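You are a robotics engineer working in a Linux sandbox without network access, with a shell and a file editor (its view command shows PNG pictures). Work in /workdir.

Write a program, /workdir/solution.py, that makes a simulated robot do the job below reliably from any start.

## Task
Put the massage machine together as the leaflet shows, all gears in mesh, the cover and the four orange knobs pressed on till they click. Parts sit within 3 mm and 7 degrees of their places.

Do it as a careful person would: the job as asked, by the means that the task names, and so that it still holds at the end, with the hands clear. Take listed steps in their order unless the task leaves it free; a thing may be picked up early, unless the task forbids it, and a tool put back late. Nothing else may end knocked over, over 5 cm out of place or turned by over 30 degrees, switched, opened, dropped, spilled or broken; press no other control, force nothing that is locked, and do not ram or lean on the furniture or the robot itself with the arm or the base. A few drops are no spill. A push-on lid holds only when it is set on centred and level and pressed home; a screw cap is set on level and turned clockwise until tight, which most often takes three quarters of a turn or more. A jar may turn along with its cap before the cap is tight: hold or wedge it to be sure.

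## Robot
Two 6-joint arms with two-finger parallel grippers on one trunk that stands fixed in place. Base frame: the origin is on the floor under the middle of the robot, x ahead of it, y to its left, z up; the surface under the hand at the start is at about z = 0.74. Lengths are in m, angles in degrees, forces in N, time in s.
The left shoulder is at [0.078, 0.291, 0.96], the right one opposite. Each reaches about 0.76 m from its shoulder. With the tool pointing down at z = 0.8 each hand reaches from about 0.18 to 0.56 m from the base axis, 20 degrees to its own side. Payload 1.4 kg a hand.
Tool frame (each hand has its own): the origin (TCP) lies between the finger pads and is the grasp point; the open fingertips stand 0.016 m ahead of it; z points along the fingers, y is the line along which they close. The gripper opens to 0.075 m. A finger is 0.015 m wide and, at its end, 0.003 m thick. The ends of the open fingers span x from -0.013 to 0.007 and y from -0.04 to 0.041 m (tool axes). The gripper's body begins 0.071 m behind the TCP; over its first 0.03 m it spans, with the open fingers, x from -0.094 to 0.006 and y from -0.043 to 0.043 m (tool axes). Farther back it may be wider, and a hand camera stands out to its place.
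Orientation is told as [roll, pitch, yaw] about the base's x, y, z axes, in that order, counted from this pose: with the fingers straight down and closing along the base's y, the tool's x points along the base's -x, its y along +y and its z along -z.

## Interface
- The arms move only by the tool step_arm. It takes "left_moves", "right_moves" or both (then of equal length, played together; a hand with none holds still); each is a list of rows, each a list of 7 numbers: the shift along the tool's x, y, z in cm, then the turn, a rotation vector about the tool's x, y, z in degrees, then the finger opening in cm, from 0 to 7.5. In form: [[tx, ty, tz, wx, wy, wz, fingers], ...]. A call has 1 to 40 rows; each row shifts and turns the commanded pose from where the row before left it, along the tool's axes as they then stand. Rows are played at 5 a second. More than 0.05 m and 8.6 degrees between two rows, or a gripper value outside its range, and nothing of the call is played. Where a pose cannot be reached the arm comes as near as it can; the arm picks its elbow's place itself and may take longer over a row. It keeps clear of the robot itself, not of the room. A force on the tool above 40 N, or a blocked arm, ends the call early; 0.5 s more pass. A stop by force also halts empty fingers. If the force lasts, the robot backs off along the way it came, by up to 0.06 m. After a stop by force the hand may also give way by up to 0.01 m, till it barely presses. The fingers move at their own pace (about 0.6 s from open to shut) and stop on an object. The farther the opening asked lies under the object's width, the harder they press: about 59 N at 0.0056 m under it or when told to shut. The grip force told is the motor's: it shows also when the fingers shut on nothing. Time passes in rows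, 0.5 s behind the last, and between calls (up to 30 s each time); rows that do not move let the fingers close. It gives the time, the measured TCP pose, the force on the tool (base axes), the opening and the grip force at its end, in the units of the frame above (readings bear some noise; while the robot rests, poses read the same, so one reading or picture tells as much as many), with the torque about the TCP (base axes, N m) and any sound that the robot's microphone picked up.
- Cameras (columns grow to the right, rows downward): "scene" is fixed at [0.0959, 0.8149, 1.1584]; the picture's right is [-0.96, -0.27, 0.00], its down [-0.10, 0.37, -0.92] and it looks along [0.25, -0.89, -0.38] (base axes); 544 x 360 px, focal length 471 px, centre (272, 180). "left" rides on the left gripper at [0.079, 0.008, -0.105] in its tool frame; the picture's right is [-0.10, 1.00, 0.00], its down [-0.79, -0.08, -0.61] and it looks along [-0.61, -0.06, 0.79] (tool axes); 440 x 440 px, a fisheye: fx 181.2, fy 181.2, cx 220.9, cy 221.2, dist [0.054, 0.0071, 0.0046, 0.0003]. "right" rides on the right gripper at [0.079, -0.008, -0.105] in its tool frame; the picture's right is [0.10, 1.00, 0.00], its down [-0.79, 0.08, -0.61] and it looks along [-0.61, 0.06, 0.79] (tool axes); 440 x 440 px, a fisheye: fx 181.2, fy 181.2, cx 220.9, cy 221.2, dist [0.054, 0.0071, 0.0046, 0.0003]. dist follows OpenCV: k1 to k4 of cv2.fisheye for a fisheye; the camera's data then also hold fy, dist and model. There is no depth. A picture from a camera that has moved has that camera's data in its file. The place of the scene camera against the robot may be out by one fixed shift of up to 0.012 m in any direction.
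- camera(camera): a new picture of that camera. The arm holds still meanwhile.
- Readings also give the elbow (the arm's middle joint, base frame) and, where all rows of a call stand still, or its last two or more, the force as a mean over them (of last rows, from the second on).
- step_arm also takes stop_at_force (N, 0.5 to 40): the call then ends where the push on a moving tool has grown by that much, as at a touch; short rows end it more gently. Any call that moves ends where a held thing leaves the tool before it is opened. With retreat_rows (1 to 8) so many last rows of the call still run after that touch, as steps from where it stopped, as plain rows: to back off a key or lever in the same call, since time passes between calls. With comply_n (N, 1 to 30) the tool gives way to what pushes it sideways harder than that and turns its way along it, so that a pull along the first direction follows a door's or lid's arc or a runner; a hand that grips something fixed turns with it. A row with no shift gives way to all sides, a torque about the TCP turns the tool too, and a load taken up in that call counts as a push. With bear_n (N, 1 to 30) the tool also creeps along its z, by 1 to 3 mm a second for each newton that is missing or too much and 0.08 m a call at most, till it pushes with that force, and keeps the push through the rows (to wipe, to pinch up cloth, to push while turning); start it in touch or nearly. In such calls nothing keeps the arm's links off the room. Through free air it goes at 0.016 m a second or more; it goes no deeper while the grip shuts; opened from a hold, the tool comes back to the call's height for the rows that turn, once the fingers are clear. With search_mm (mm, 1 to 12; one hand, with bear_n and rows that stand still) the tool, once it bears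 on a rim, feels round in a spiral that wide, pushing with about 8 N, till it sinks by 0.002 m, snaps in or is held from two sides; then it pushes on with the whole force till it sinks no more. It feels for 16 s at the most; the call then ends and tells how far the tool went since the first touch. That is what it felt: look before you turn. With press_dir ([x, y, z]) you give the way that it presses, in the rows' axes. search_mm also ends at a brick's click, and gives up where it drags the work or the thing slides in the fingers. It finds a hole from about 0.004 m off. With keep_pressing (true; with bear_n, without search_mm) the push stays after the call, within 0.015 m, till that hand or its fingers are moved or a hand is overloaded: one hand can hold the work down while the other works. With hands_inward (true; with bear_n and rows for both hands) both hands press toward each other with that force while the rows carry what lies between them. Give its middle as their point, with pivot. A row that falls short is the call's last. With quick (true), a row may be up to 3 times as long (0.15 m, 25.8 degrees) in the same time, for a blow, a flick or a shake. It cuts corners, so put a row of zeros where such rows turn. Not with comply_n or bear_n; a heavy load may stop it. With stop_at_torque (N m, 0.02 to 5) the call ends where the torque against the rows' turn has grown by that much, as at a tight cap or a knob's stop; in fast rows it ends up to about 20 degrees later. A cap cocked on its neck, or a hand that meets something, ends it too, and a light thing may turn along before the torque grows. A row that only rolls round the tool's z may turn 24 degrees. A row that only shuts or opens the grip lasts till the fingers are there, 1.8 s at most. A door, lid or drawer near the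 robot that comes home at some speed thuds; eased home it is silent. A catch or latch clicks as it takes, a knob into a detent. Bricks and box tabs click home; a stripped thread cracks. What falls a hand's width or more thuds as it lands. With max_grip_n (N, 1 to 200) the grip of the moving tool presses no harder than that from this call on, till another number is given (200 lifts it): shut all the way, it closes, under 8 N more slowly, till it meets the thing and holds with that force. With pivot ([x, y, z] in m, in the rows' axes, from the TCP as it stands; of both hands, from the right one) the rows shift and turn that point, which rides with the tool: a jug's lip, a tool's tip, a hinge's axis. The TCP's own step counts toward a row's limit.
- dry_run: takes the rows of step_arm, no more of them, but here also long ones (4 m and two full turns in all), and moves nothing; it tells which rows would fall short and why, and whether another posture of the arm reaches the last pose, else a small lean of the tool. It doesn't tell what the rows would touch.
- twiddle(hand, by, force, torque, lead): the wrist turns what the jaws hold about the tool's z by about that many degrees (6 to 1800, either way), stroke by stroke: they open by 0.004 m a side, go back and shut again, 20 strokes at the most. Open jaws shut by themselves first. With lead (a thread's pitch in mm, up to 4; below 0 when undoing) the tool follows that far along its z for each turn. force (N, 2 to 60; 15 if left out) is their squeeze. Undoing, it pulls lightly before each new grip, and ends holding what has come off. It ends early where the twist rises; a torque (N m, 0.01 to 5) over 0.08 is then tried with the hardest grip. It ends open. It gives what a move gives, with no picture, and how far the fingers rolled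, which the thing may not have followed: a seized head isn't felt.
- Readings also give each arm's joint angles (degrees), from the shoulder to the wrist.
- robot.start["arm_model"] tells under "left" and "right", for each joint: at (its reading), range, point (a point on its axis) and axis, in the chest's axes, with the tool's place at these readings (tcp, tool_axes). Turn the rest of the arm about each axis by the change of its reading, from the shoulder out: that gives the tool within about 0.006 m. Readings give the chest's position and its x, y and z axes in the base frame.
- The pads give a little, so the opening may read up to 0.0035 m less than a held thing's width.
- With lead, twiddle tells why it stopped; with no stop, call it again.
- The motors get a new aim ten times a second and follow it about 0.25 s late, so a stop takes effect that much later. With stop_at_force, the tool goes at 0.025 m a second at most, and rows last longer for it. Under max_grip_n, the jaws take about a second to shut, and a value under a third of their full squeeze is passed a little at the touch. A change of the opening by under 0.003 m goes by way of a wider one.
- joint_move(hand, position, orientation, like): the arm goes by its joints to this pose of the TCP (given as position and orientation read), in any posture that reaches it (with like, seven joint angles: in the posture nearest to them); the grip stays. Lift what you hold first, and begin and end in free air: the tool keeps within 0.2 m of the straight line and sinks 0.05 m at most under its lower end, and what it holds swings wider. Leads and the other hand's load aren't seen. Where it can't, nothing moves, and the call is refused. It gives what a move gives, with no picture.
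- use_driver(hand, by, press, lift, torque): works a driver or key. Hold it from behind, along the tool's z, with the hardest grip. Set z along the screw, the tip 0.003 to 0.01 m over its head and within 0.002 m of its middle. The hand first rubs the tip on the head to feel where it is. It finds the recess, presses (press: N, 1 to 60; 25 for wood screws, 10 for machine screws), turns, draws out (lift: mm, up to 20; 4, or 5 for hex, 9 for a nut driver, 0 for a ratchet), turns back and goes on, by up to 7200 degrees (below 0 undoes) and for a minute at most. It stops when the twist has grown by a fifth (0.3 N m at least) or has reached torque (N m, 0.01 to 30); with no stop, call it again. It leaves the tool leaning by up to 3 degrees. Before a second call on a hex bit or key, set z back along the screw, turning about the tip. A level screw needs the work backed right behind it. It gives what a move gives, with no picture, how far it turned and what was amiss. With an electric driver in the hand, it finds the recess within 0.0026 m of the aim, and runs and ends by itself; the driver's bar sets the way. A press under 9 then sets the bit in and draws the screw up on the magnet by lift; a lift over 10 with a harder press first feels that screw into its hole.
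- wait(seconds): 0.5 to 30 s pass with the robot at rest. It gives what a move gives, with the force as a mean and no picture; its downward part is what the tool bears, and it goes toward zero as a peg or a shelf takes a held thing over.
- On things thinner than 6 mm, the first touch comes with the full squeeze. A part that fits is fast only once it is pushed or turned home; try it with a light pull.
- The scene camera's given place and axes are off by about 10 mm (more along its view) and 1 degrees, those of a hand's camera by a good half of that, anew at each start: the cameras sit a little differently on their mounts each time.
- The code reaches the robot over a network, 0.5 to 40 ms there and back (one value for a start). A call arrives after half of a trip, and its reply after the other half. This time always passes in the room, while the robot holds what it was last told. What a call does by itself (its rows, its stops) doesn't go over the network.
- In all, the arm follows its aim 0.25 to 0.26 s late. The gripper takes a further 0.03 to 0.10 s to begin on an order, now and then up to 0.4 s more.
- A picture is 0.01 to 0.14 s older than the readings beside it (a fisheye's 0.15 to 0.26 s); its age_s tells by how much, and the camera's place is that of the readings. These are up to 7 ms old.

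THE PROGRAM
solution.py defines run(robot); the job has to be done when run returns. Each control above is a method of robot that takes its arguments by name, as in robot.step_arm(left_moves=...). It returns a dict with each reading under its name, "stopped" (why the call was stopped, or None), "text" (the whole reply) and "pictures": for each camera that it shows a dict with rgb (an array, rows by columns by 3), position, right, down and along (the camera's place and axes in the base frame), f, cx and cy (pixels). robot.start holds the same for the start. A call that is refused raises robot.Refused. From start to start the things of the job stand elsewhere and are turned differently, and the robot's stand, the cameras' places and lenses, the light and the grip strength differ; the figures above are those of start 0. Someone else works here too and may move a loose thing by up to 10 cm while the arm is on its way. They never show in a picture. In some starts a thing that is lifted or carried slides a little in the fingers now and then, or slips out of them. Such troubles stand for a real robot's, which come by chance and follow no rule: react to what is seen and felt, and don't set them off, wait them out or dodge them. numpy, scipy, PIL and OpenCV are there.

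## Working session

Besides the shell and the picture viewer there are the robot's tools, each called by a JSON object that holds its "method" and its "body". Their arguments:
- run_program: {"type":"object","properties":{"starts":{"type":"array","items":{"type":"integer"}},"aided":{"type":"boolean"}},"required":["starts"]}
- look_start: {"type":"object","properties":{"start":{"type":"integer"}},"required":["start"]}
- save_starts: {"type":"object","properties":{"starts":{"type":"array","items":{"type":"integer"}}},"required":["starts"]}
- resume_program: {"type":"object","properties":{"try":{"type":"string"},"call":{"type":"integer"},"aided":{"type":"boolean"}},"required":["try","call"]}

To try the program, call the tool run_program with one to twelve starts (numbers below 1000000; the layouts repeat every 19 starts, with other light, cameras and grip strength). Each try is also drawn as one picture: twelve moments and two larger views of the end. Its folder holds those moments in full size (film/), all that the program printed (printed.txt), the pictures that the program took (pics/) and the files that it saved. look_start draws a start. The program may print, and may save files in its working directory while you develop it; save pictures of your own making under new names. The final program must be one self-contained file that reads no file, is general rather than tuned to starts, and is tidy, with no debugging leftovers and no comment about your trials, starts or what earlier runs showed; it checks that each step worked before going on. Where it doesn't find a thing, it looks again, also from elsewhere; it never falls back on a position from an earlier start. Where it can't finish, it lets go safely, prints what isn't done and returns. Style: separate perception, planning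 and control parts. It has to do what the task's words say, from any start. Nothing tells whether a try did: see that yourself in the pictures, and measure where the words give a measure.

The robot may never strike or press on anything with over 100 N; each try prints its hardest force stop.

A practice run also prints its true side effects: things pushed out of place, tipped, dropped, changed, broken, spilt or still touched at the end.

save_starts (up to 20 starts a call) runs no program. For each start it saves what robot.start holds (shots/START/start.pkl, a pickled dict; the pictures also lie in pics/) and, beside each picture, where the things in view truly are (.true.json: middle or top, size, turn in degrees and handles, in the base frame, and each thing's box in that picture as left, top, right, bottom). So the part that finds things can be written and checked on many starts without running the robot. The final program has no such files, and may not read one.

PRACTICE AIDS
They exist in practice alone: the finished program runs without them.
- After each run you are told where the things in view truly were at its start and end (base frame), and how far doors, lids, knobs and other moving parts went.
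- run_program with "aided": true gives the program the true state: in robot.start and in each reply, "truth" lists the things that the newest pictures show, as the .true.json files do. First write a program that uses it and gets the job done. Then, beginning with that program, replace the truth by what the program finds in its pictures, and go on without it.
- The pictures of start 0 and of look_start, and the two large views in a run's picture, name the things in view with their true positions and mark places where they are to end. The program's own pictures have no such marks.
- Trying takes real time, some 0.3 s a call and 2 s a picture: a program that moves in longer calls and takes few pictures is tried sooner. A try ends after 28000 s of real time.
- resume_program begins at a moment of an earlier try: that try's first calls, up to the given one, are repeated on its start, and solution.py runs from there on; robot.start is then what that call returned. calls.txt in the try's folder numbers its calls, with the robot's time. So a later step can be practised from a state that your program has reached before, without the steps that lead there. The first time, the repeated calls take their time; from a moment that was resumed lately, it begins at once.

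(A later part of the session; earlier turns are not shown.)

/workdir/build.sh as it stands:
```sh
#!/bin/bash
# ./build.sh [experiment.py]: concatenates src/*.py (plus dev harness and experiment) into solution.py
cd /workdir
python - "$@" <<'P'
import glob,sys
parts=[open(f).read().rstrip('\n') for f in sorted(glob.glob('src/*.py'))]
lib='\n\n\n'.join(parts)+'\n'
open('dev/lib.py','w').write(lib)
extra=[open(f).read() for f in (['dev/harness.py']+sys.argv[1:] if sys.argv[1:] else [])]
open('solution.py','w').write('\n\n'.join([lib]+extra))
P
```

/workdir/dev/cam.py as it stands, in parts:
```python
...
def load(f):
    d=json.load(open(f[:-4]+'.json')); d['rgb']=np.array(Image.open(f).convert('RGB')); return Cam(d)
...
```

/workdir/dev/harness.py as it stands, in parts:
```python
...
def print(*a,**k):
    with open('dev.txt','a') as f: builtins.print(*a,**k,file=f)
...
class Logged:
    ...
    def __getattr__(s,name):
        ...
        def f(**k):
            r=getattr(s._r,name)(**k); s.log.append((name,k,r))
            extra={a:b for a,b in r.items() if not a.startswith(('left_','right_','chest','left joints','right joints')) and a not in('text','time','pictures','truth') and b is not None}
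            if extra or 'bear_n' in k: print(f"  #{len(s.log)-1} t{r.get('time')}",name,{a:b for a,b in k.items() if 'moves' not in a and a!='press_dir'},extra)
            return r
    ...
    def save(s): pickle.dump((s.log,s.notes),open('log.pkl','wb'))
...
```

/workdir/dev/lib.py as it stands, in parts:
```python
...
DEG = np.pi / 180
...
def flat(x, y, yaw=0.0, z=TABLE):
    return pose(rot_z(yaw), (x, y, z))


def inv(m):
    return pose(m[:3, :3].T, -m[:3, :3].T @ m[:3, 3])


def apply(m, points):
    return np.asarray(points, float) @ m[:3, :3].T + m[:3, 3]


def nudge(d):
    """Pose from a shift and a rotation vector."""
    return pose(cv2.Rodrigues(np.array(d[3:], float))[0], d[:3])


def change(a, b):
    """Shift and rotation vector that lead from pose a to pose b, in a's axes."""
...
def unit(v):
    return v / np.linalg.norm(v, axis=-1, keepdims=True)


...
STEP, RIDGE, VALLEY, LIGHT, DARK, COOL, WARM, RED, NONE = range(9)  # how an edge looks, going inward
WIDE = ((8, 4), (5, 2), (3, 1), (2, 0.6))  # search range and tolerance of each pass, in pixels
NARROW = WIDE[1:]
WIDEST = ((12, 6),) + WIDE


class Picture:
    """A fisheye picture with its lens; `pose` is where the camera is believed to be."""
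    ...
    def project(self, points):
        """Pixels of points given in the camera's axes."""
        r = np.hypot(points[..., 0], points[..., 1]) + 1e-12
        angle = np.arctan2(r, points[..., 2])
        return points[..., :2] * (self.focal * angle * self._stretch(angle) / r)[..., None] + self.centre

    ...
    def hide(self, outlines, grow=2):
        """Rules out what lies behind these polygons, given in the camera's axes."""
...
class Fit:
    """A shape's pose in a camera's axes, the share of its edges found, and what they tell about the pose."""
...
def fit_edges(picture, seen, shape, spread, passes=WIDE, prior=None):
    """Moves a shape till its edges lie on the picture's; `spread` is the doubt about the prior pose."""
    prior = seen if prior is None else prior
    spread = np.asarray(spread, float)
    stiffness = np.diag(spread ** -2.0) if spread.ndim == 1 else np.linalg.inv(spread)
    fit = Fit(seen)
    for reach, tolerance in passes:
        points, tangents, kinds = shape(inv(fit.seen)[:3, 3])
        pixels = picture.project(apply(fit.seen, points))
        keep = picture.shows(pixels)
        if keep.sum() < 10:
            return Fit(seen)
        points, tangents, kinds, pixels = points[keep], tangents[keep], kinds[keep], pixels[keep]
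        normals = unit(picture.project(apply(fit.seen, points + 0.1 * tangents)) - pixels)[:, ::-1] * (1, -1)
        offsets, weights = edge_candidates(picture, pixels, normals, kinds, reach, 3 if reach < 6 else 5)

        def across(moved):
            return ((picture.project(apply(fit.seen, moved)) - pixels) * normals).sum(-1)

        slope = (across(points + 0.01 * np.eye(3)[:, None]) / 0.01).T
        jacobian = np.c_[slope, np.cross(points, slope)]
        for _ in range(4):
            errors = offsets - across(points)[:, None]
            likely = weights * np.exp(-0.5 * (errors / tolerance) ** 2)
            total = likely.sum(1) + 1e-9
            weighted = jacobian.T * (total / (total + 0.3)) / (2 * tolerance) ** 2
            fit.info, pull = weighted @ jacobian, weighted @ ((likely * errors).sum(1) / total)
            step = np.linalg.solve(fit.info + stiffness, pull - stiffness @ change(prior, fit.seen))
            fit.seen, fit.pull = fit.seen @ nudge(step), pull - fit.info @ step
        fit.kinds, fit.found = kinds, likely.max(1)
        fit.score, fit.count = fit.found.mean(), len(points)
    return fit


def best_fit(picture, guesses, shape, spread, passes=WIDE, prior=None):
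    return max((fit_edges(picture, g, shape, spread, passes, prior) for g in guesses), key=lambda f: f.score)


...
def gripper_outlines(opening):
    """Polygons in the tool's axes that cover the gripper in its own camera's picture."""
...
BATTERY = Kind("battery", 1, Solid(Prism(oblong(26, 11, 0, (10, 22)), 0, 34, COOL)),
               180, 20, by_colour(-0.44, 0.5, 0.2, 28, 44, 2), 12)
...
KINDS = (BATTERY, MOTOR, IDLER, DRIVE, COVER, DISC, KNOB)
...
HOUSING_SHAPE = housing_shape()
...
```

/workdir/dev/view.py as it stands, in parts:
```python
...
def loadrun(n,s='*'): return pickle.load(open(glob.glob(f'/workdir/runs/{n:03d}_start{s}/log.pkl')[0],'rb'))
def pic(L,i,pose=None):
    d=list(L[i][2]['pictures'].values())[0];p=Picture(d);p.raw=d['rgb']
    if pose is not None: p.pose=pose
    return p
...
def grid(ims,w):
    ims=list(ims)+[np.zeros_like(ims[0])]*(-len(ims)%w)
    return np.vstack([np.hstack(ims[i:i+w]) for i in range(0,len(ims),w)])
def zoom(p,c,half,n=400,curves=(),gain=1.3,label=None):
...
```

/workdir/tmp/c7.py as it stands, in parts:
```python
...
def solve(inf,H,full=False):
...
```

```bash
cd /workdir; cut -c1-230 runs/014_start3/dev.txt; for s in 5 13; do echo == $s; cut -c1-260 runs/014_start$s/dev.txt; done
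```

```text
  #1 tNone camera {'camera': 'left'} {'taken': ''}
  #2 tNone camera {'camera': 'right'} {'taken': ''}
  #5 tNone camera {'camera': 'left'} {'taken': ''}
  #7 tNone camera {'camera': 'left'} {'taken': ''}
  #9 tNone camera {'camera': 'left'} {'taken': ''}
  #11 tNone camera {'camera': 'left'} {'taken': ''}
  #13 tNone camera {'camera': 'left'} {'taken': ''}
  #15 tNone camera {'camera': 'left'} {'taken': ''}
  #18 tNone camera {'camera': 'right'} {'taken': ''}
  #20 tNone camera {'camera': 'right'} {'taken': ''}
  #22 tNone camera {'camera': 'right'} {'taken': ''}
  #24 tNone camera {'camera': 'right'} {'taken': ''}
  #26 tNone camera {'camera': 'right'} {'taken': ''}
  #28 tNone camera {'camera': 'right'} {'taken': ''}
stock [('bat', 544, -234), ('mot', 431, 58), ('idl', 446, -225), ('idl', 469, 224), ('dri', 459, -137), ('dri', 459, 137), ('cov', 267, -179), ('dis', 347, 260), ('dis', 219, 311), ('kno', 200, 219), ('kno', 175, 145), ('kno', 531
  #30 tNone camera {'camera': 'right'} {'taken': ''}
  #30 loose True [ 546.7 -236.7] 176 true-est [-5.1  0.2  3.2  0.7  0. ]
#30 t50 PICK battery right lean 0 heading -95 width 52 cost 0.4 
  #32 tNone camera {'camera': 'right'} {'taken': ''}
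  #32 loose True [ 546.7 -236.5] 176 true-est [-4.9  0.2  2.8  0.5  0. ]
  #33 trim [0.4 1.  1.8] -> [0.4 1.  1.8] [-0.2 -0.1 -0.1] n 0
  #35 tNone camera {'camera': 'right'} {'taken': ''}
  #35 gripped True w51.1 [-1.9 -0.2 35.6]
  #38 tNone camera {'camera': 'right'} {'taken': ''}
  #38 look est [ 1.8  1.  48.2 -0.1 -0.5 -0.6] true [ 2.4 -2.4 53.7  0.   1. ] F [ 0.7 -1.1  0.5] w51.1
  #38 held est [ 1.8  1.9 47.6  1.1 -0.5 -0.6] true [ 2.4 -2.4 53.7  0.   1. ] F [ 0.7 -1.1  0.5] w51.1
  #40 trim [ 1.6 -1.6 -4.2] -> [-1.  -0.4 -3.2] [-0.1 -0.4  0.1] n 2
  #42 tNone camera {'camera': 'right'} {'taken': ''}
  #42 look est [ 0.6 -0.8 14.5  0.2 -0.1 -0. ] true [ 1.4 -4.3 19.7  1.   2. ] F [-1.   0.6  1.4] w51.1
  #42 held est [ 0.6 -0.8 14.6  0.2 -0.1  0.1] true [ 1.4 -4.3 19.7  1.   2. ] F [-1.   0.6  1.4] w51.1
  #44 trim [-0.8 -0.6 -1.4] -> [-0.3 -0.1 -2.2] [-0.1 -0.3 -0.1] n 2
  #45 tNone camera {'camera': 'right'} {'taken': ''}
  #45 look est [-0.  -0.1 14.3  0.3  0.1  0.2] true [ 0.4 -4.3 19.7  1.   1. ] F [-0.5 -1.7  0.1] w51.1
  #46 t67.4 step_arm {'bear_n': 6} {}
  #46 bear est [-1.6  1.1  6.1  0.5  0.3  0.1] true  F [-1.6 -2.2  5.1] w51.1
  #47 tNone camera {'camera': 'right'} {'taken': ''}
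  #47 look est [-1.6  1.2  6.4  0.5  0.3  0.1] true [-0.6 -3.3 11.7  1.   1. ] F [-1.6 -2.2  5.1] w51.1
  #48 t84.6 step_arm {'bear_n': 10, 'search_mm': 5} {'the right tool went since the first touch': [-0.0006, -0.0018, 0.001]}
  #48 bear est [-2.2 -2.6  6.5  1.   2.6  0. ] true  F [ 2.2 -2.1 11.8] w51.1
  #49 tNone camera {'camera': 'right'} {'taken': ''}
  #49 look est [-1.4  0.8  7.4  1.1  2.7 -0.5] true [ 0.4 -3.3 12.7  0.   3. ] F [ 2.2 -2.1 11.8] w51.1
  #53 tNone camera {'camera': 'right'} {'taken': ''}
battery 0.24 [ 1.5 -0.3 -0.4 -0.1  0.  -3.4]
  #56 tNone camera {'camera': 'left'} {'taken': ''}
  #56 loose True [431.   59.8] 26 true-est [ 0.4 -0.2  1.7 -0.4  0. ]
#56 t96 PICK motor left lean 0 heading 27 width 14 cost 0.0 
  #58 tNone camera {'camera': 'left'} {'taken': ''}
  #58 loose True [431.6  60. ] 26 true-est [ 0.6 -0.7  2.   0.1  0. ]
  #59 trim [ 0.5 -0.4  1.4] -> [ 0.5 -0.4  1.4] [ 0.1  0.2 -0.5] n 0
  #61 tNone camera {'camera': 'left'} {'taken': ''}
  #61 gripped True w12.6 [-0.4  0.4 48.4]
  #64 tNone camera {'camera': 'left'} {'taken': ''}
  #64 look est [-3.7 -1.3 44.3  0.7  0.7  0.7] true [-3.6 -2.8 46.7 -1.   1. ] F [ 0.   0.9 -0.4] w12.6
  #64 held est [-3.8 -1.1 43.7  0.7  0.4  0.7] true [-3.6 -2.8 46.7 -1.   1. ] F [ 0.   0.9 -0.4] w12.6
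  #65 trim [-1.1  3.4 -8. ] -> [-0.7  0.9 -2.9] [ 0.2  0.1 -0.7] n 1
  #67 tNone camera {'camera': 'left'} {'taken': ''}
  #67 look est [-0.9 -0.4 14.3  0.   0.2  0.4] true [-0.6 -1.9 16.7 -1.   1. ] F [0.6 1.3 2.2] w12.6
  #67 held est [-0.8 -0.1 14.2 -0.  -0.   0.3] true [-0.6 -1.9 16.7 -1.   1. ] F [0.6 1.3 2.2] w12.6
  #71 trim [-0.2  0.8 -1.8] -> [-2.1  1.8 -3.1] [0.  0.2 0.3] n 4
  #72 tNone camera {'camera': 'left'} {'taken': ''}
  #72 look est [-1.9 -2.1 12.6 -0.1  0.2 -0.3] true [-1.7 -3.9 15.7 -2.   1. ] F [ 0.1 -0.4 -1.7] w12.6
  #73 t113.1 step_arm {'bear_n': 6} {}
  #73 bear est [ 1.1  1.9 -2.5 -0.7 -0.6 -0.3] true  F [ 0.  -0.1  3.4] w12.6
  #74 tNone camera {'camera': 'left'} {'taken': ''}
  #74 look est [ 1.1  1.8 -2.1 -0.7 -0.6 -0.4] true [ 0.5  0.   0.7 -2.   1. ] F [ 0.  -0.1  3.4] w12.6
  #78 tNone camera {'camera': 'left'} {'taken': ''}
motor 0.59 [ 0.1 -1.1 -0.   0.  -0.1 -1.5]
  #81 tNone camera {'camera': 'right'} {'taken': ''}
  #81 loose True [ 447.9 -224.2] 13 true-est [-0.  -3.4  0.4  0.3  0. ]
#81 t123 PICK idler right lean 0 heading 14 width 16 cost 1.0 
  #83 tNone camera {'camera': 'right'} {'taken': ''}
  #83 loose True [ 446.4 -224.6] 13 true-est [-0.4 -1.8 -0.3  0.3  0. ]
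  #85 trim [ 0.9 -1.7  0.9] -> [-0.9 -0.2  1.2] [-0.7  0.3  0.2] n 1
  #87 tNone camera {'camera': 'right'} {'taken': ''}
  #87 gripped True w14.8 [-1.2 -0.1 27.4]
  #90 tNone camera {'camera': 'right'} {'taken': ''}
  #90 look est [ 0.2  0.3 30.9  0.5  0.1 -0.1] true [ 1.  -1.3 31.3 -0.4  1. ] F [3.1 3.8 2.1] w14.8
  #90 held est [ 0.1  0.4 30.5  0.5 -0.4 -0.3] true [ 1.  -1.3 31.3 -0.4  1. ] F [3.1 3.8 2.1] w14.8
  #90 trim [ 0.3 -0.2 -0.3] -> [ 0.3 -0.2 -0.3] [-0.5 -0.4  0.3] n 0
  #92 tNone camera {'camera': 'right'} {'taken': ''}
  #92 look est [ 1.3 -0.5 13.8 -0.4  0.2 -0.1] true [ 1.  -1.3 14.3 -0.4  1. ] F [-2.4 -2.8  0.6] w14.8
  #92 held est [ 1.3 -0.3 13.9 -0.4 -0.2 -0.1] true [ 1.  -1.3 14.3 -0.4  1. ] F [-2.4 -2.8  0.6] w14.8
  #96 trim [-0.2 -1.3 -2.1] -> [-0.6 -2.  -3.7] [ 0.2 -0.1  0.1] n 4
  #97 tNone camera {'camera': 'right'} {'taken': ''}
  #97 look est [ 1.5  0.1 13.1 -0.2 -0.2 -0.1] true [ 2.  -1.3 13.3 -0.4  1. ] F [1.2 2.  0.3] w14.8
  #98 t140.2 step_arm {'bear_n': 6} {}
  #98 bear est [-0.   1.7  0.9  0.3 -0.6 -0. ] true  F [0.1 0.6 1.9] w14.8
  #99 tNone camera {'camera': 'right'} {'taken': ''}
  #99 look est [-0.   1.3  1.1  0.3 -0.5  0. ] true [ 0.  -0.2  1.3 -0.4  1. ] F [0.1 0.6 1.9] w14.8
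  #103 tNone camera {'camera': 'right'} {'taken': ''}
idler 0.68 [ 0.8 -0.1 -0.5 -0.  -0.1 -0.7]
  #106 tNone camera {'camera': 'left'} {'taken': ''}
  #106 loose True [469.2 225.3] 47 true-est [ 0.6 -0.7  1.4  0.2  0. ]
#106 t150 PICK idler left lean 10 heading 31 width 16 cost 1.3 
  #108 tNone camera {'camera': 'left'} {'taken': ''}
  #108 loose True [468.7 225.1] 47 true-est [ 0.5 -0.1  0.4  0.6  0. ]
  #109 trim [ 0.7 -0.1  1.2] -> [ 0.7 -0.1  1.2] [ 0.3 -0.1 -0.2] n 0
  #111 tNone camera {'camera': 'left'} {'taken': ''}
  #111 gripped True w14.8 [ 2.4  0.1 27.9]
  #114 tNone camera {'camera': 'left'} {'taken': ''}
  #114 look est [-2.5  2.4 31.4  0.3  0.1  0.9] true [-30.1  -0.2  -0.7 -13.3   0. ] F [-1.4  2.3  2.2] w14.8
  #114 held est [-2.7  2.4 30.9  0.3  0.2  0.9] true [-30.1  -0.2  -0.7 -13.3   0. ] F [-1.4  2.3  2.2] w14.8
  #115 trim [2.3 2.7 0.1] -> [-0.8 -1.2  0.3] [0.1 0.1 0.4] n 1
  #117 tNone camera {'camera': 'left'} {'taken': ''}
  #117 look est [-0.6 -2.4 14.1 -0.   0.2 -0.6] true [-2.2 -3.7 15.3 -0.3  0. ] F [-0.1 -0.3  1.9] w14.8
  #117 held est [-0.4 -2.4 14.1 -0.1  0.3 -0.5] true [-2.2 -3.7 15.3 -0.3  0. ] F [-0.1 -0.3  1.9] w14.8
  #120 trim [-2.4  0.3 -1.9] -> [ 0.4 -0.4 -0.5] [-0.3 -0.3 -0.3] n 3
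  #121 tNone camera {'camera': 'left'} {'taken': ''}
  #121 look est [-0.3  0.6 15.   0.2 -0.3  0.3] true [-2.1 -0.7 16.3  0.7  0. ] F [-1.1 -0.4 -0.9] w14.8
  #122 t167.0 step_arm {'bear_n': 6} {}
  #122 bear est [ 1.4  1.5  0.6 -0.1 -0.6  0.3] true  F [-0.7  0.6  2.2] w14.8
  #123 tNone camera {'camera': 'left'} {'taken': ''}
  #123 look est [ 1.4  1.1  0.3 -0.1 -0.6  0.3] true [-0.   0.2  1.3  0.7  1. ] F [-0.7  0.6  2.2] w14.8
  #127 tNone camera {'camera': 'left'} {'taken': ''}
idler 0.67 [ 1.2 -0.7 -1.1  0.1 -0.1  0.4]
  #129 tNone camera {'camera': 'left'} {'taken': ''}
  #129 loose True [458.5 137.3] 15 true-est [ 1.5 -0.1  2.8  0.5  0. ]
#129 t175 PICK drive gear left lean 0 heading 61 width 22 cost 1.0 
  #131 tNone camera {'camera': 'left'} {'taken': ''}
  #131 loose True [459.6 137.7] 15 true-est [ 1.8 -1.2  3.8  0.6  0. ]
  #133 trim [-1.4 -2.7  0.6] -> [0.1 0.8 0. ] [-0.3  0.1 -0.4] n 1
  #135 tNone camera {'camera': 'left'} {'taken': ''}
  #135 gripped True w20.9 [ 2.  -0.2 28.8]
  #138 tNone camera {'camera': 'left'} {'taken': ''}
  #138 look est [-0.   0.6 30.8 -0.2 -0.1  0.8] true [-3.  -0.7 32.8  1.3  1. ] F [0.4 1.3 2.5] w20.9
  #138 held est [-0.3  0.4 31.8  0.2 -0.6  0.9] true [-3.  -0.7 32.8  1.3  1. ] F [0.4 1.3 2.5] w20.9
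  #138 trim [0.4 0.5 1. ] -> [0.4 0.5 1. ] [ 0.3 -0.6 -0.9] n 0
  #140 tNone camera {'camera': 'left'} {'taken': ''}
  #140 look est [-2.2 -0.8 14.9 -0.3 -0.2  0.2] true [-4.  -1.6 16.8  0.3  2. ] F [-0.3  0.7  1.7] w20.9
  #140 held est [-2.6 -0.9 15.6 -0.1 -0.3  0.2] true [-4.  -1.6 16.8  0.3  2. ] F [-0.3  0.7  1.7] w20.9
  #144 trim [-1.1  2.6 -0.4] -> [-0.2  0.1 -0.6] [-0.5 -0.5 -0.2] n 4
  #145 tNone camera {'camera': 'left'} {'taken': ''}
  #145 look est [ 0.2 -0.4 14.8  0.7 -0.1  0.1] true [-1.  -0.8 15.8  0.3  1. ] F [ 0.7 -0.9 -0.4] w20.9
  #146 t193.3 step_arm {'bear_n': 6} {}
  #146 bear est [ 1.4  1.3 -1.8  1.  -0.4  0.3] true  F [-0.4  0.1  5.2] w20.9
  #147 tNone camera {'camera': 'left'} {'taken': ''}
  #147 look est [ 1.4  0.9 -1.5  1.  -0.5  0.3] true [ 0.1  0.1 -0.2  0.3  1. ] F [-0.4  0.1  5.2] w20.9
  #151 tNone camera {'camera': 'left'} {'taken': ''}
drive gear 0.6 [ 0.8  0.2 -1.4  0.5 -0.7 -0.6]
  #154 tNone camera {'camera': 'right'} {'taken': ''}
  #154 loose True [ 458.3 -134.6] 67 true-est [ 0.7 -2.1  1.9 -0.1  0. ]
#154 t203 PICK drive gear right lean 0 heading 67 width 22 cost 1.0 
  #156 tNone camera {'camera': 'right'} {'taken': ''}
  #156 loose True [ 458.3 -134.1] 67 true-est [ 1.3 -2.   2.6 -0.1  0. ]
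  #158 trim [ 0.9 -1.5  1. ] -> [0.  0.3 0.9] [-0.3 -0.6  0.4] n 1
  #160 tNone camera {'camera': 'right'} {'taken': ''}
  #160 gripped True w20.9 [ 0.6 -0.2 29.7]
  #163 tNone camera {'camera': 'right'} {'taken': ''}
  #163 look est [ 1.7 -0.5 26.3 -0.1  0.5 -0.2] true [ 2.8 -2.3 29.8 -0.7  1. ] F [0.6 0.6 1.1] w20.9
  #163 held est [ 1.8 -0.5 27.1 -0.2 -0.4 -0.2] true [ 2.8 -2.3 29.8 -0.7  1. ] F [0.6 0.6 1.1] w20.9
  #164 trim [-0.5 -1.8 -3.7] -> [-0.9 -1.1 -3.4] [-0.3 -0.1  0.3] n 1
  #166 tNone camera {'camera': 'right'} {'taken': ''}
  #166 look est [-0.4  0.  17.   0.2  0.  -0.2] true [ 0.8 -2.2 18.8  0.3  2. ] F [-3.6 -1.9  1.2] w20.9
  #166 held est [-0.4 -0.2 17.4  0.2 -0.2 -0.2] true [ 0.8 -2.2 18.8  0.3  2. ] F [-3.6 -1.9  1.2] w20.9
  #166 trim [-0.3  0.3  1.4] -> [-0.3  0.3  1.4] [-0.2 -0.2  0.2] n 0
  #167 tNone camera {'camera': 'right'} {'taken': ''}
  #167 look est [-0.3 -0.4 17.1  0.2 -0.3 -0.2] true [ 0.8 -2.2 18.8  0.3  2. ] F [-3.6 -1.9  1.2] w20.9
  #168 t216.7 step_arm {'bear_n': 6} {}
  #168 bear est [-0.4  1.7 -1.9  0.  -0.6 -0.1] true  F [-0.6 -0.5  3.9] w20.9
  #169 tNone camera {'camera': 'right'} {'taken': ''}
  #169 look est [-0.4  1.5 -2.3 -0.  -0.6 -0.1] true [ 0.9 -0.2 -0.2  0.3  1. ] F [-0.6 -0.5  3.9] w20.9
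  #173 tNone camera {'camera': 'right'} {'taken': ''}
drive gear 0.66 [ 0.4  0.2 -1.2  0.  -0.6  0. ]
  #175 tNone camera {'camera': 'right'} {'taken': ''}
  #175 loose True [ 267.  -179.4] 5 true-est [-0.9 -1.   0.3 -0.7  0. ]
#175 t224 PICK cover right lean 0 heading 95 width 21 cost 0.3 
  #177 tNone camera {'camera': 'right'} {'taken': ''}
  #177 loose True [ 268.3 -179.2] 5 true-est [-0.9 -2.3  0.2 -0.5  0. ]
  #178 trim [-0.3  0.7  0.2] -> [-0.3  0.7  0.2] [ 0.3  0.  -0.1] n 0
  #180 tNone camera {'camera': 'right'} {'taken': ''}
  #180 gripped True w21.2 [-0.1 -0.2 28.2]
  #183 tNone camera {'camera': 'right'} {'taken': ''}
  #183 look(no machine) est [ 2.1  2.4 36.2  0.5  0.4 -0.1] true [ 2.2  2.9 33.8  0.   4. ] F [-3.8 -6.2 -2. ] w21.2
  #183 held est [ 2.3  3.2 33.6  3.4 -0.1  0.1] true [ 2.2  2.9 33.8  0.   4. ] F [-3.8 -6.2 -2. ] w21.2
  #187 trim [ 2.5 -2.1 -2.4] -> [-1.9 -1.9 -5. ] [-0.6 -2.2  0.3] n 4
  #189 tNone camera {'camera': 'right'} {'taken': ''}
  #189 look(no machine) est [ 0.4 -1.5 26.1  0.  -0.2  0.2] true [-0.1 -2.  26.8  0.   1. ] F [-0.6  0.5 -1.1] w21.2
  #189 held est [ 0.3 -1.4 26.   0.3 -0.4  0.2] true [-0.1 -2.  26.8  0.   1. ] F [-0.6  0.5 -1.1] w21.2
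  #193 trim [-1.5 -0.3 -3. ] -> [-1.4 -0.7 -4.9] [ 0.3 -0.8 -0.5] n 4
  #195 tNone camera {'camera': 'right'} {'taken': ''}
  #195 look(no machine) est [ 0.2 -0.1  8.9  0.2 -0.   0.2] true [-0.1 -1.   9.8  0.   0. ] F [-0.9  0.2  0.8] w21.2
  #195 held est [ 0.2 -0.1  9.   0.2 -0.1  0.2] true [-0.1 -1.   9.8  0.   0. ] F [-0.9  0.2  0.8] w21.2
  #199 trim [-0.2 -0.2 -2. ] -> [-0.6 -0.9 -4.4] [ 0.2 -0.4 -0.2] n 4
  #200 tNone camera {'camera': 'right'} {'taken': ''}
  #200 look(no machine) est [ 0.6 -0.5  6.3  0.4 -0.2  0.3] true [ 0.9 -1.1  6.8  0.   0. ] F [ 3.2  2.7 -0.8] w21.2
  #201 t250.9 step_arm {'bear_n': 6} {'heard': 'snap'}
  #201 bear est [0.1 0.1 0.3 0.8 0.2 0.2] true  F [1.2 1.2 4.3] w21.2
  #202 tNone camera {'camera': 'right'} {'taken': ''}
  #202 look(no machine) est [-0.   0.1  0.2  0.8  0.2  0.2] true [0.  0.  1.8 0.  0. ] F [1.2 1.2 4.3] w21.2
  #203 t253.1 step_arm {'bear_n': 25} {}
  #203 bear est [-0.2 -0.5 -0.9  0.8  0.3  0.2] true  F [ 4.1  5.4 18.2] w21.2
  #204 t255.2 step_arm {'bear_n': 2} {}
  #204 bear est [-0.2 -0.2 -0.3  0.8  0.4  0.1] true  F [2.6 2.6 8.6] w21.2
  #208 tNone camera {'camera': 'right'} {'taken': ''}
cover 0.68 [-0.  -0.1  0.1  0.   0.   0.2]
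  #211 tNone camera {'camera': 'left'} {'taken': ''}
  #211 loose True [345.3 260. ] 90 true-est [-0.3  0.8  2.   0.5  0. ]
#211 t265 PICK disc left lean 0 heading 43 width 22.5 cost 1.0 
  #213 tNone camera {'camera': 'left'} {'taken': ''}
  #213 loose True [345.4 260.3] 90 true-est [-0.1  0.7  1.9  0.8  0. ]
  #214 trim [-0.8  0.7  1.6] -> [-0.8  0.7  1.6] [-0.1  0.2  0. ] n 0
  #216 tNone camera {'camera': 'left'} {'taken': ''}
  #216 gripped True w22.3 [ 0.4  0.2 26.4]
  #219 tNone camera {'camera': 'left'} {'taken': ''}
  #219 look est [-1.4  2.  20.4  0.2  0.   0.1] true [-1.9  1.2 22.8 -0.   0. ] F [ 1.3  0.7 -1.4] w22.3
  #219 held est [-1.7  2.3 20.  -0.1 -0.2  0.2] true [-1.9  1.2 22.8 -0.   0. ] F [ 1.3  0.7 -1.4] w22.3
  #220 trim [ 2.1  1.8 -6. ] -> [-1.6  0.9  0. ] [0.1 0.  0.1] n 1
  #222 tNone camera {'camera': 'left'} {'taken': ''}
  #222 look est [ 0.8 -2.2 13.   0.2 -0.  -0.1] true [ 0.9 -2.9 15.8 -1.   0. ] F [-2.2  1.5  2.1] w22.3
  #222 held est [ 0.6 -2.1 12.7  0.  -0.2 -0. ] true [ 0.9 -2.9 15.8 -1.   0. ] F [-2.2  1.5  2.1] w22.3
  #226 trim [-2.1 -0.7 -1.3] -> [0.4 0.4 0.1] [ 0.4  0.5 -0.5] n 4
  #227 tNone camera {'camera': 'left'} {'taken': ''}
  #227 look est [-1.1  2.1 13.9  0.   0.6  0.6] true [-1.9  1.2 16.8 -0.   1. ] F [0.  0.3 0. ] w22.3
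  #228 t281.3 step_arm {'bear_n': 6} {}
  #228 bear est [-1.7  1.6 -4.4  0.   0.6  0.7] true  F [-2.3 -0.3  5.6] w22.3
  #229 tNone camera {'camera': 'left'} {'taken': ''}
  #229 look est [-1.3  1.9 -4.2  0.1  0.7  0.7] true [-1.9  1.2 -1.2 -0.   1. ] F [-2.3 -0.3  5.6] w22.3
  #233 tNone camera {'camera': 'left'} {'taken': ''}
disc 0.58 [-0.1 -0.6 -2.9  0.1 -0.1 -1. ]
  #235 tNone camera {'camera': 'left'} {'taken': ''}
  #235 loose True [217.6 310.1] -16 true-est [-1.   0.6  0.6 -0.2  0. ]
#235 t288 PICK disc left lean 0 heading -46 width 22.5 cost 1.4 
  #237 tNone camera {'camera': 'left'} {'taken': ''}
  #237 loose True [217.7 309.6] -16 true-est [-1.4  0.6  0.5 -0.5  0. ]
  #238 t290.7 step_arm {} {'left hand out of reach, approached as far as the arm can': "row 1 (row 1: the arm would meet the robot's body; short by 0.004 m and 0.0 degrees)"}
Not done: the left hand was stopped: out of reach
== 5
  #1 tNone camera {'camera': 'left'} {'taken': ''}
  #2 tNone camera {'camera': 'right'} {'taken': ''}
  #5 tNone camera {'camera': 'left'} {'taken': ''}
  #7 tNone camera {'camera': 'left'} {'taken': ''}
  #9 tNone camera {'camera': 'left'} {'taken': ''}
  #11 tNone camera {'camera': 'left'} {'taken': ''}
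  #13 tNone camera {'camera': 'left'} {'taken': ''}
  #15 tNone camera {'camera': 'left'} {'taken': ''}
  #18 tNone camera {'camera': 'right'} {'taken': ''}
  #20 tNone camera {'camera': 'right'} {'taken': ''}
  #22 tNone camera {'camera': 'right'} {'taken': ''}
  #24 tNone camera {'camera': 'right'} {'taken': ''}
  #26 tNone camera {'camera': 'right'} {'taken': ''}
  #28 tNone camera {'camera': 'right'} {'taken': ''}
stock [('bat', 552, -142), ('mot', 555, 254), ('idl', 510, -231), ('idl', 490, 291), ('dri', 459, -115), ('dri', 490, 119), ('cov', 350, -283), ('dis', 263, 222), ('dis', 392, 314), ('kno', 379, 217), ('kno', 228, 83), ('kno', 259, 306), ('kno', 217, 145)] hou
  #30 tNone camera {'camera': 'right'} {'taken': ''}
  #30 loose True [ 549.9 -138.8] -63 true-est [ 2.9  0.2  3.9 -0.4  0. ]
#30 t49 PICK battery right lean 0 heading 120 width 22 cost 1.7 
  #32 tNone camera {'camera': 'right'} {'taken': ''}
  #32 loose True [ 550.7 -139.3] -63 true-est [ 2.3 -0.6  2.3 -0.1  0. ]
  #33 trim [ 1.  -0.4 -0.5] -> [ 1.  -0.4 -0.5] [ 0.1 -0.1  0.1] n 0
  #35 tNone camera {'camera': 'right'} {'taken': ''}
  #35 gripped True w21.5 [-1.5 -0.  33.4]
  #38 tNone camera {'camera': 'right'} {'taken': ''}
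  #38 look est [-0.1 -1.  42.5 -0.4 -0.6  0.3] true [ 1.2 -1.3 44.7  1.   1. ] F [1.9 3.3 0.3] w21.5
  #38 held est [-0.6 -1.  41.9 -0.4 -1.   0.4] true [ 1.2 -1.3 44.7  1.   1. ] F [1.9 3.3 0.3] w21.5
  #41 trim [-0.9  0.9 -9.8] -> [-0.4 -0.3 -3.7] [0.1 1.2 0.2] n 3
  #43 tNone camera {'camera': 'right'} {'taken': ''}
  #43 look est [ 0.9 -1.3 13.8  0.2 -0.3  0.2] true [ 2.2 -2.3 16.7  1.   0. ] F [-0.9  1.2  0.5] w21.5
  #43 held est [ 0.8 -1.3 13.2  0.1  0.8  0.2] true [ 2.2 -2.3 16.7  1.   0. ] F [-0.9  1.2  0.5] w21.5
  #47 trim [-1.4 -1.  -2.8] -> [-1.  -1.5 -3.7] [ 0.4 -0.7 -0.5] n 4
  #48 tNone camera {'camera': 'right'} {'taken': ''}
  #48 look est [ 1.9 -0.5 11.9  0.5  0.7  0.5] true [ 3.2 -1.3 14.7  1.   1. ] F [ 0.   1.2 -1. ] w21.5
  #49 t68.7 step_arm {'bear_n': 6} {}
  #49 bear est [-3.3  2.9  8.4  1.2  1.8  0.6] true  F [0.5 0.5 5.3] w21.5
  #50 tNone camera {'camera': 'right'} {'taken': ''}
  #50 look est [-2.7  2.6  8.4  1.3  1.8  0.6] true [-0.7  1.8 11.7  1.   2. ] F [0.5 0.5 5.3] w21.5
  #51 t85.9 step_arm {'bear_n': 10, 'search_mm': 5} {'the right tool went since the first touch': [-0.0007, -0.0013, -0.0002]}
  #51 bear est [-2.3  2.4  6.9  4.3  2.8  0.8] true  F [-1.6 -2.8 10.5] w21.5
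  #52 tNone camera {'camera': 'right'} {'taken': ''}
  #52 look est [-2.3  3.7  8.6  4.4  2.9  0.8] true [ 0.3  1.7 11.7  1.   5. ] F [-1.6 -2.8 10.5] w21.5
  #54 t88.5 step_arm {} {'stopped': 'stopped in row 4 (right hand): the held thing left the tool; the commanded pose is now the measured one', 'stopped in row 4 (right hand)': 'the held thing left the tool; the commanded pose is now the measured one'}
Not done: the right hand was stopped: stopped in row 4 (right hand): the held thing left the tool; the commanded pose is now the measured one
== 13
  #1 tNone camera {'camera': 'left'} {'taken': ''}
  #2 tNone camera {'camera': 'right'} {'taken': ''}
  #5 tNone camera {'camera': 'left'} {'taken': ''}
  #7 tNone camera {'camera': 'left'} {'taken': ''}
  #9 tNone camera {'camera': 'left'} {'taken': ''}
  #11 tNone camera {'camera': 'left'} {'taken': ''}
  #13 tNone camera {'camera': 'left'} {'taken': ''}
  #15 tNone camera {'camera': 'left'} {'taken': ''}
  #18 tNone camera {'camera': 'right'} {'taken': ''}
  #20 tNone camera {'camera': 'right'} {'taken': ''}
  #22 tNone camera {'camera': 'right'} {'taken': ''}
  #24 tNone camera {'camera': 'right'} {'taken': ''}
  #26 tNone camera {'camera': 'right'} {'taken': ''}
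  #28 tNone camera {'camera': 'right'} {'taken': ''}
stock [('bat', 501, -337), ('mot', 555, 195), ('idl', 505, -69), ('idl', 600, -287), ('dri', 515, -162), ('dri', 518, 94), ('cov', 330, -216), ('dis', 428, 331), ('dis', 264, 178), ('kno', 234, -15), ('kno', 347, 303), ('kno', 253, -83), ('kno', 389, 152)] hou
  #30 tNone camera {'camera': 'right'} {'taken': ''}
  #30 loose True [ 500.7 -336.4] 92 true-est [-0.4 -1.5  3.4 -0.2  0. ]
#30 t47 PICK battery right lean 0 heading 2 width 52 cost 0.3 
  #32 tNone camera {'camera': 'right'} {'taken': ''}
  #32 loose True [ 500.7 -336.5] 92 true-est [-0.5 -1.5  3.5 -0.5  0. ]
  #34 trim [1.9 1.3 0.3] -> [-0.9 -0.4  0.9] [ 0.3  0.3 -0.2] n 1
  #36 tNone camera {'camera': 'right'} {'taken': ''}
  #36 gripped True w51.5 [-2.4  0.5 34.6]
  #39 tNone camera {'camera': 'right'} {'taken': ''}
  #39 look est [-0.3  1.4 50.  -0.2  0.2  0.1] true [-0.  -1.2 53.7  0.   0. ] F [1.2 1.6 3.5] w51.5
  #39 held est [-0.4  2.1 49.3 -0.9  0.2  0.2] true [-0.  -1.2 53.7  0.   0. ] F [1.2 1.6 3.5] w51.5
  #40 trim [ 1.8  0.5 -2.5] -> [-1.4 -0.8 -1.7] [ 0.3 -0.1 -0.1] n 1
  #42 tNone camera {'camera': 'right'} {'taken': ''}
  #42 look est [ 0.1 -0.5 15.5 -0.1  0.2  0.2] true [-0.  -3.2 20.7  0.   1. ] F [-0.1  0.5  1.4] w51.5
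  #42 held est [ 0.1 -0.5 15.6  0.1  0.2  0.3] true [-0.  -3.2 20.7  0.   1. ] F [-0.1  0.5  1.4] w51.5
  #42 trim [-0.5 -0.  -0.4] -> [-0.5 -0.  -0.4] [ 0.2  0.1 -0.3] n 0
  #43 tNone camera {'camera': 'right'} {'taken': ''}
  #43 look est [ 0.1 -0.5 15.6  0.2  0.2  0.4] true [-0.  -3.2 20.7  0.   1. ] F [-0.1  0.5  1.4] w51.5
  #44 t61.6 step_arm {'bear_n': 6} {}
  #44 bear est [-0.  -0.8  6.4  0.2  0.1  0.4] true  F [1.7 0.5 5.1] w51.5
  #45 tNone camera {'camera': 'right'} {'taken': ''}
  #45 look est [ 0.5 -0.8  6.6  0.3  0.1  0.3] true [ 1.  -3.2 11.7  0.   1. ] F [1.7 0.5 5.1] w51.5
  #46 t78.6 step_arm {'bear_n': 10, 'search_mm': 5} {'the right tool went since the first touch': [-0.0015, 0.0002, 0.0011]}
  #46 bear est [-1.3 -2.7  6.5 -1.3 -2.1  0.3] true  F [ 0.2 -4.4 10. ] w51.5
  #47 tNone camera {'camera': 'right'} {'taken': ''}
  #47 look est [-1.  -1.4  7.8 -1.3 -2.2  0.2] true [-0.  -5.2 12.7  0.   2. ] F [ 0.2 -4.4 10. ] w51.5
  #48 t80.0 step_arm {} {'right hand out of reach, approached as far as the arm can': "row 1 (row 1: the arm can't take that pose from this posture; short by 0.0 m and 3.0 degrees)"}
Not done: the right hand was stopped: out of reach
```

View /workdir/runs/014_start3/film.png

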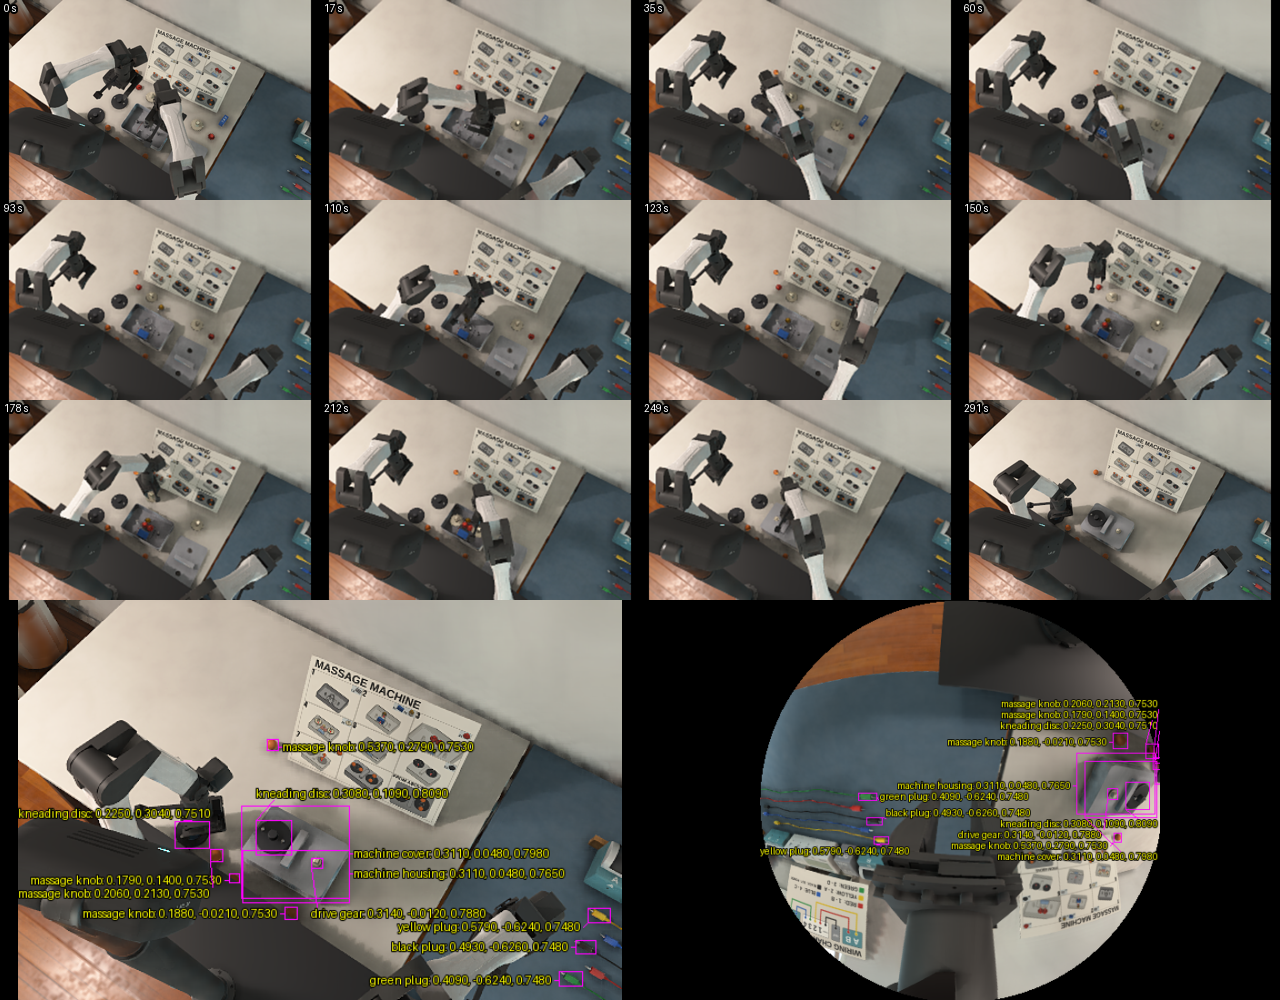

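```bash
cd /workdir; export OMP_NUM_THREADS=1 OPENBLAS_NUM_THREADS=1; sed -i "s/a not in('text','time','pictures','truth')/a not in('text','time','pictures','truth','taken') and not a.startswith('stopped in')/" dev/harness.py; cat > tmp/t3.py <<'E'
import sys;sys.path.insert(0,'dev')
from view import *
ims=[]
for s,calls in((3,(32,45,47)),(5,(32,48,50)),(13,(32,43,45))):
    L,N=loadrun(14,s)
    for c in calls:
        n=[n for n in N if n['call']==c][0];p=pic(L,c,n['pose'])
        m=n['tool']@n['load'][1] if n['load'] else [m for k,m in n['loose'] if k=='battery'][0]
        seen=inv(p.pose)@m;X=apply(seen,BATTERY.solid(inv(seen)[:3,3])[0])
        hs=inv(p.pose)@n['housing'];Y=apply(hs,HOUSING_SHAPE(inv(hs)[:3,3])[0])
        ims.append(zoom(p,p.project(apply(seen,(0,0,12))),62,400,[X,Y],label=f'{s} {c}'))
save(grid(ims,3))
E
python tmp/t3.py
```

```text
(no output)
```

View /workdir/tmp/a.png

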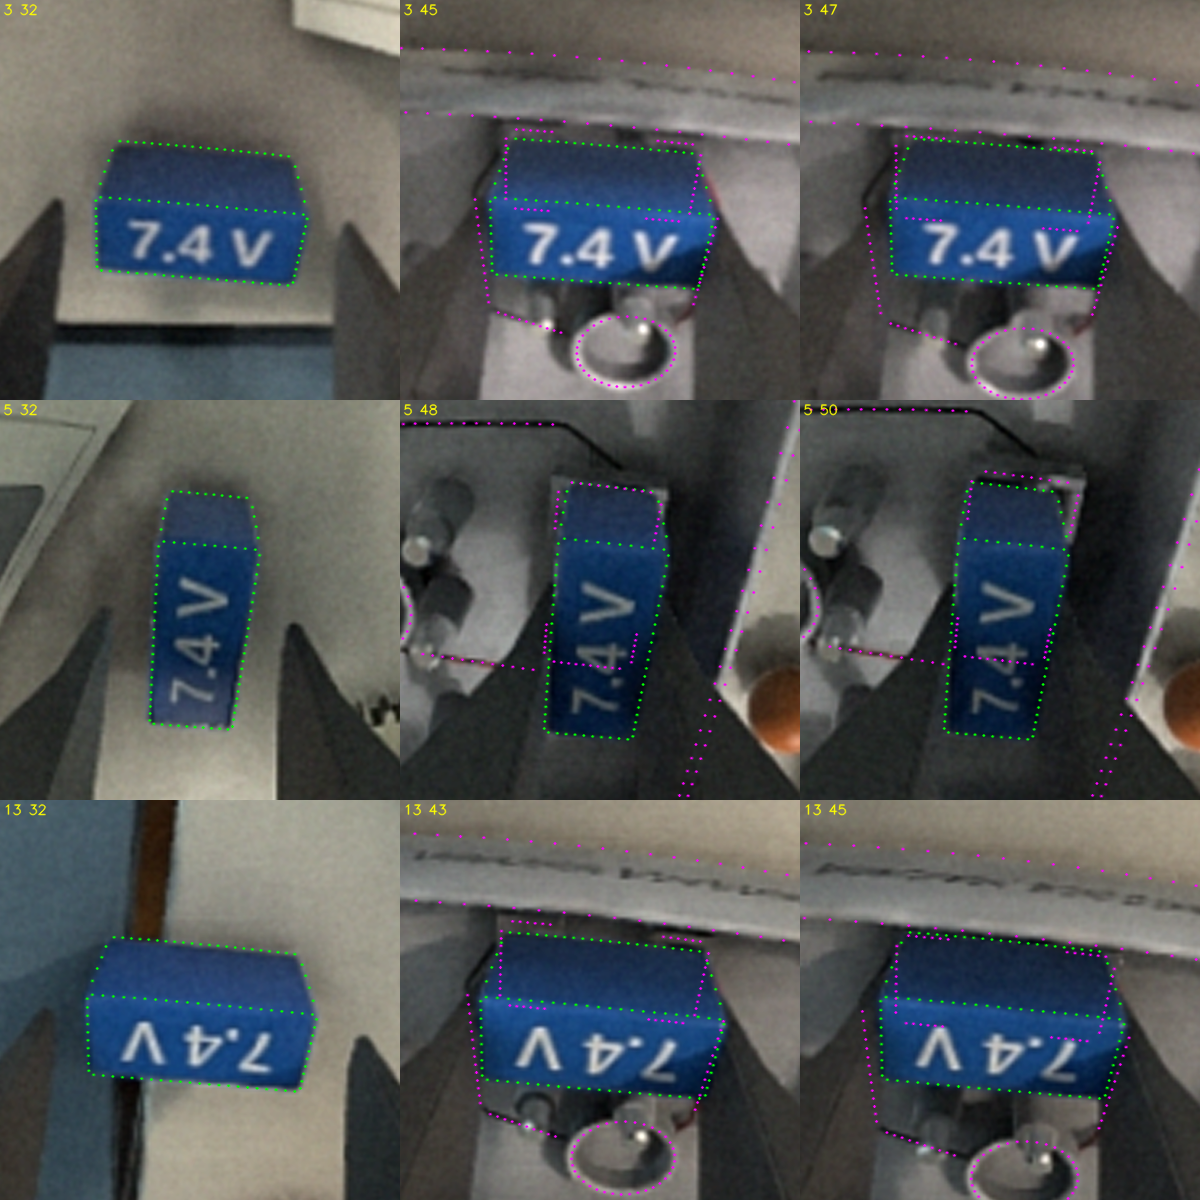

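```bash
cd /workdir; export OMP_NUM_THREADS=1 OPENBLAS_NUM_THREADS=1; python - <<'E'
s=open('src/20_edges.py').read()
old=s[s.index("        jacobian = np.c_[slope"):s.index("        fit.kinds, fit.found = kinds")]
new='''        jacobian = np.c_[slope, np.cross(points, slope)]
        swells = np.isin(kinds, (RIDGE, VALLEY), invert=True).astype(float)
        for _ in range(4):
            errors = offsets - (across(points) + swell * swells)[:, None]
            likely = weights * np.exp(-0.5 * (errors / tolerance) ** 2)
            total = likely.sum(1) + 1e-9
            both = np.c_[jacobian, swells]
            weighted = both.T * (total / (total + 0.3)) / (2 * tolerance) ** 2
            info, pull = weighted @ both, weighted @ ((likely * errors).sum(1) / total)
            info[6, 6], pull[6] = info[6, 6] + SWELL ** -2, pull[6] - swell * SWELL ** -2
            link = info[:6, 6] / info[6, 6]
            fit.info, fit.pull = info[:6, :6] - np.outer(link, info[6, :6]), pull[:6] - link * pull[6]
            step = np.linalg.solve(fit.info + stiffness, fit.pull - stiffness @ change(prior, fit.seen))
            fit.seen, fit.pull = fit.seen @ nudge(step), fit.pull - fit.info @ step
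            swell += pull[6] / info[6, 6] - link @ step
        fit.swell = swell
'''
s=s.replace(old,new).replace("    fit = Fit(seen)\n    for reach","    fit, swell = Fit(seen), 0.0\n    for reach")
s=s.replace("WIDEST = ((12, 6),) + WIDE\n","WIDEST = ((12, 6),) + WIDE\nSWELL = 0.3  # by about so many pixels all outlines may seem to lie too far out or in\n")
open('src/20_edges.py','w').write(s)
E
./build.sh; cat > dev/held.py <<'E'
from view import *
import lib
KN={k.name:k for k in KINDS}
WORD={'battery':'battery','motor':'motor','idler':'idler','drive gear':'drive','cover':'cover','disc':'disc','knob':'knob'}
def picn(L,n):
    d=list(L[n['call']][2]['pictures'].values())[0];p=Picture(d,n['gains']);p.raw=d['rgb'];p.pose=n['pose']
    p.hide([apply(inv(p.pose)@n['tool'],o) for o in gripper_outlines(n['opening'])]);return p
def true_in_housing(r,name,near):
    T=r.get('truth') or [];H=[t for t in T if 'housing' in t['name']]
    if not H: return None
    H=flat(H[0]['centre'][0]*1e3,H[0]['centre'][1]*1e3,H[0]['yaw']*DEG)
    C=[apply(inv(H),np.array(t['centre'])*1e3)-(0,0,t['size'][2]*500) for t in T if WORD[name] in t['name']]
    C=[c for c in C if np.linalg.norm(c-near)<10]
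    return C[0] if C else None
def held_cases(runs):
    for f in runs:
        L,N=pickle.load(open(f+'/log.pkl','rb'))
        for n in N:
            if n['kind']=='look' and n['load'] and n['seen']:
                name,place=n['load'];m=inv(n['housing'])@n['tool']@place
                t=true_in_housing(L[n['call']][2],name,m[:3,3])
                if t is not None:
                    m=m.copy();m[:3,3]=t;p=picn(L,n);yield f,n,name,p,inv(p.pose)@n['housing']@m
E
cat > tmp/t4.py <<'E'
import sys;sys.path.insert(0,'dev')
from held import *
C=list(held_cases(glob.glob('runs/014_*')))
for sw in(.01,.3,1):
    lib.SWELL=sw;R={}
    for f,n,name,p,true in C:
        fit=fit_edges(p,true,KN[name].solid,[5,5,5,.01,.01,.05],NARROW)
        R.setdefault(name,[]).append(np.r_[np.linalg.norm(fit.seen[:3,3])-np.linalg.norm(true[:3,3]),fit.swell,fit.score,1/np.sqrt(1e-9+(lambda v:v@fit.info[:3,:3]@v)(unit(inv(fit.seen)[:3,3])))])
    print(sw)
    for k,v in R.items(): print('  ',k,len(v),np.mean(v,0),np.std(v,0))
E
python tmp/t4.py
```

```text
0.01
   battery 15 [5.2  0.   0.82 1.12] [1.46 0.   0.07 0.11]
   motor 4 [3.23 0.   0.56 1.57] [1.07 0.   0.02 0.02]
   idler 8 [1.54 0.   0.62 2.46] [0.81 0.   0.05 0.22]
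   drive gear 8 [1.45 0.   0.6  0.83] [0.38 0.   0.04 0.1 ]
   disc 4 [2.78 0.   0.56 0.47] [0.26 0.   0.01 0.01]
0.3
   battery 15 [4.56 0.11 0.82 1.42] [1.2  0.06 0.07 0.14]
   motor 4 [2.63 0.07 0.55 1.77] [1.09 0.03 0.02 0.  ]
   idler 8 [1.25 0.03 0.62 3.06] [0.66 0.03 0.05 0.31]
   drive gear 8 [1.08 0.07 0.6  1.02] [0.5  0.03 0.04 0.11]
   disc 4 [2.39 0.11 0.57 0.69] [0.3  0.03 0.01 0.  ]
1
   battery 15 [3.37 0.32 0.82 1.7 ] [1.13 0.17 0.07 0.42]
   motor 4 [2.2  0.13 0.54 1.8 ] [1.16 0.05 0.03 0.02]
   idler 8 [0.94 0.08 0.63 3.4 ] [0.44 0.08 0.05 0.4 ]
   drive gear 8 [0.93 0.1  0.6  1.06] [0.5  0.04 0.04 0.12]
   disc 4 [2.15 0.19 0.57 0.77] [0.31 0.04 0.01 0.  ]
```

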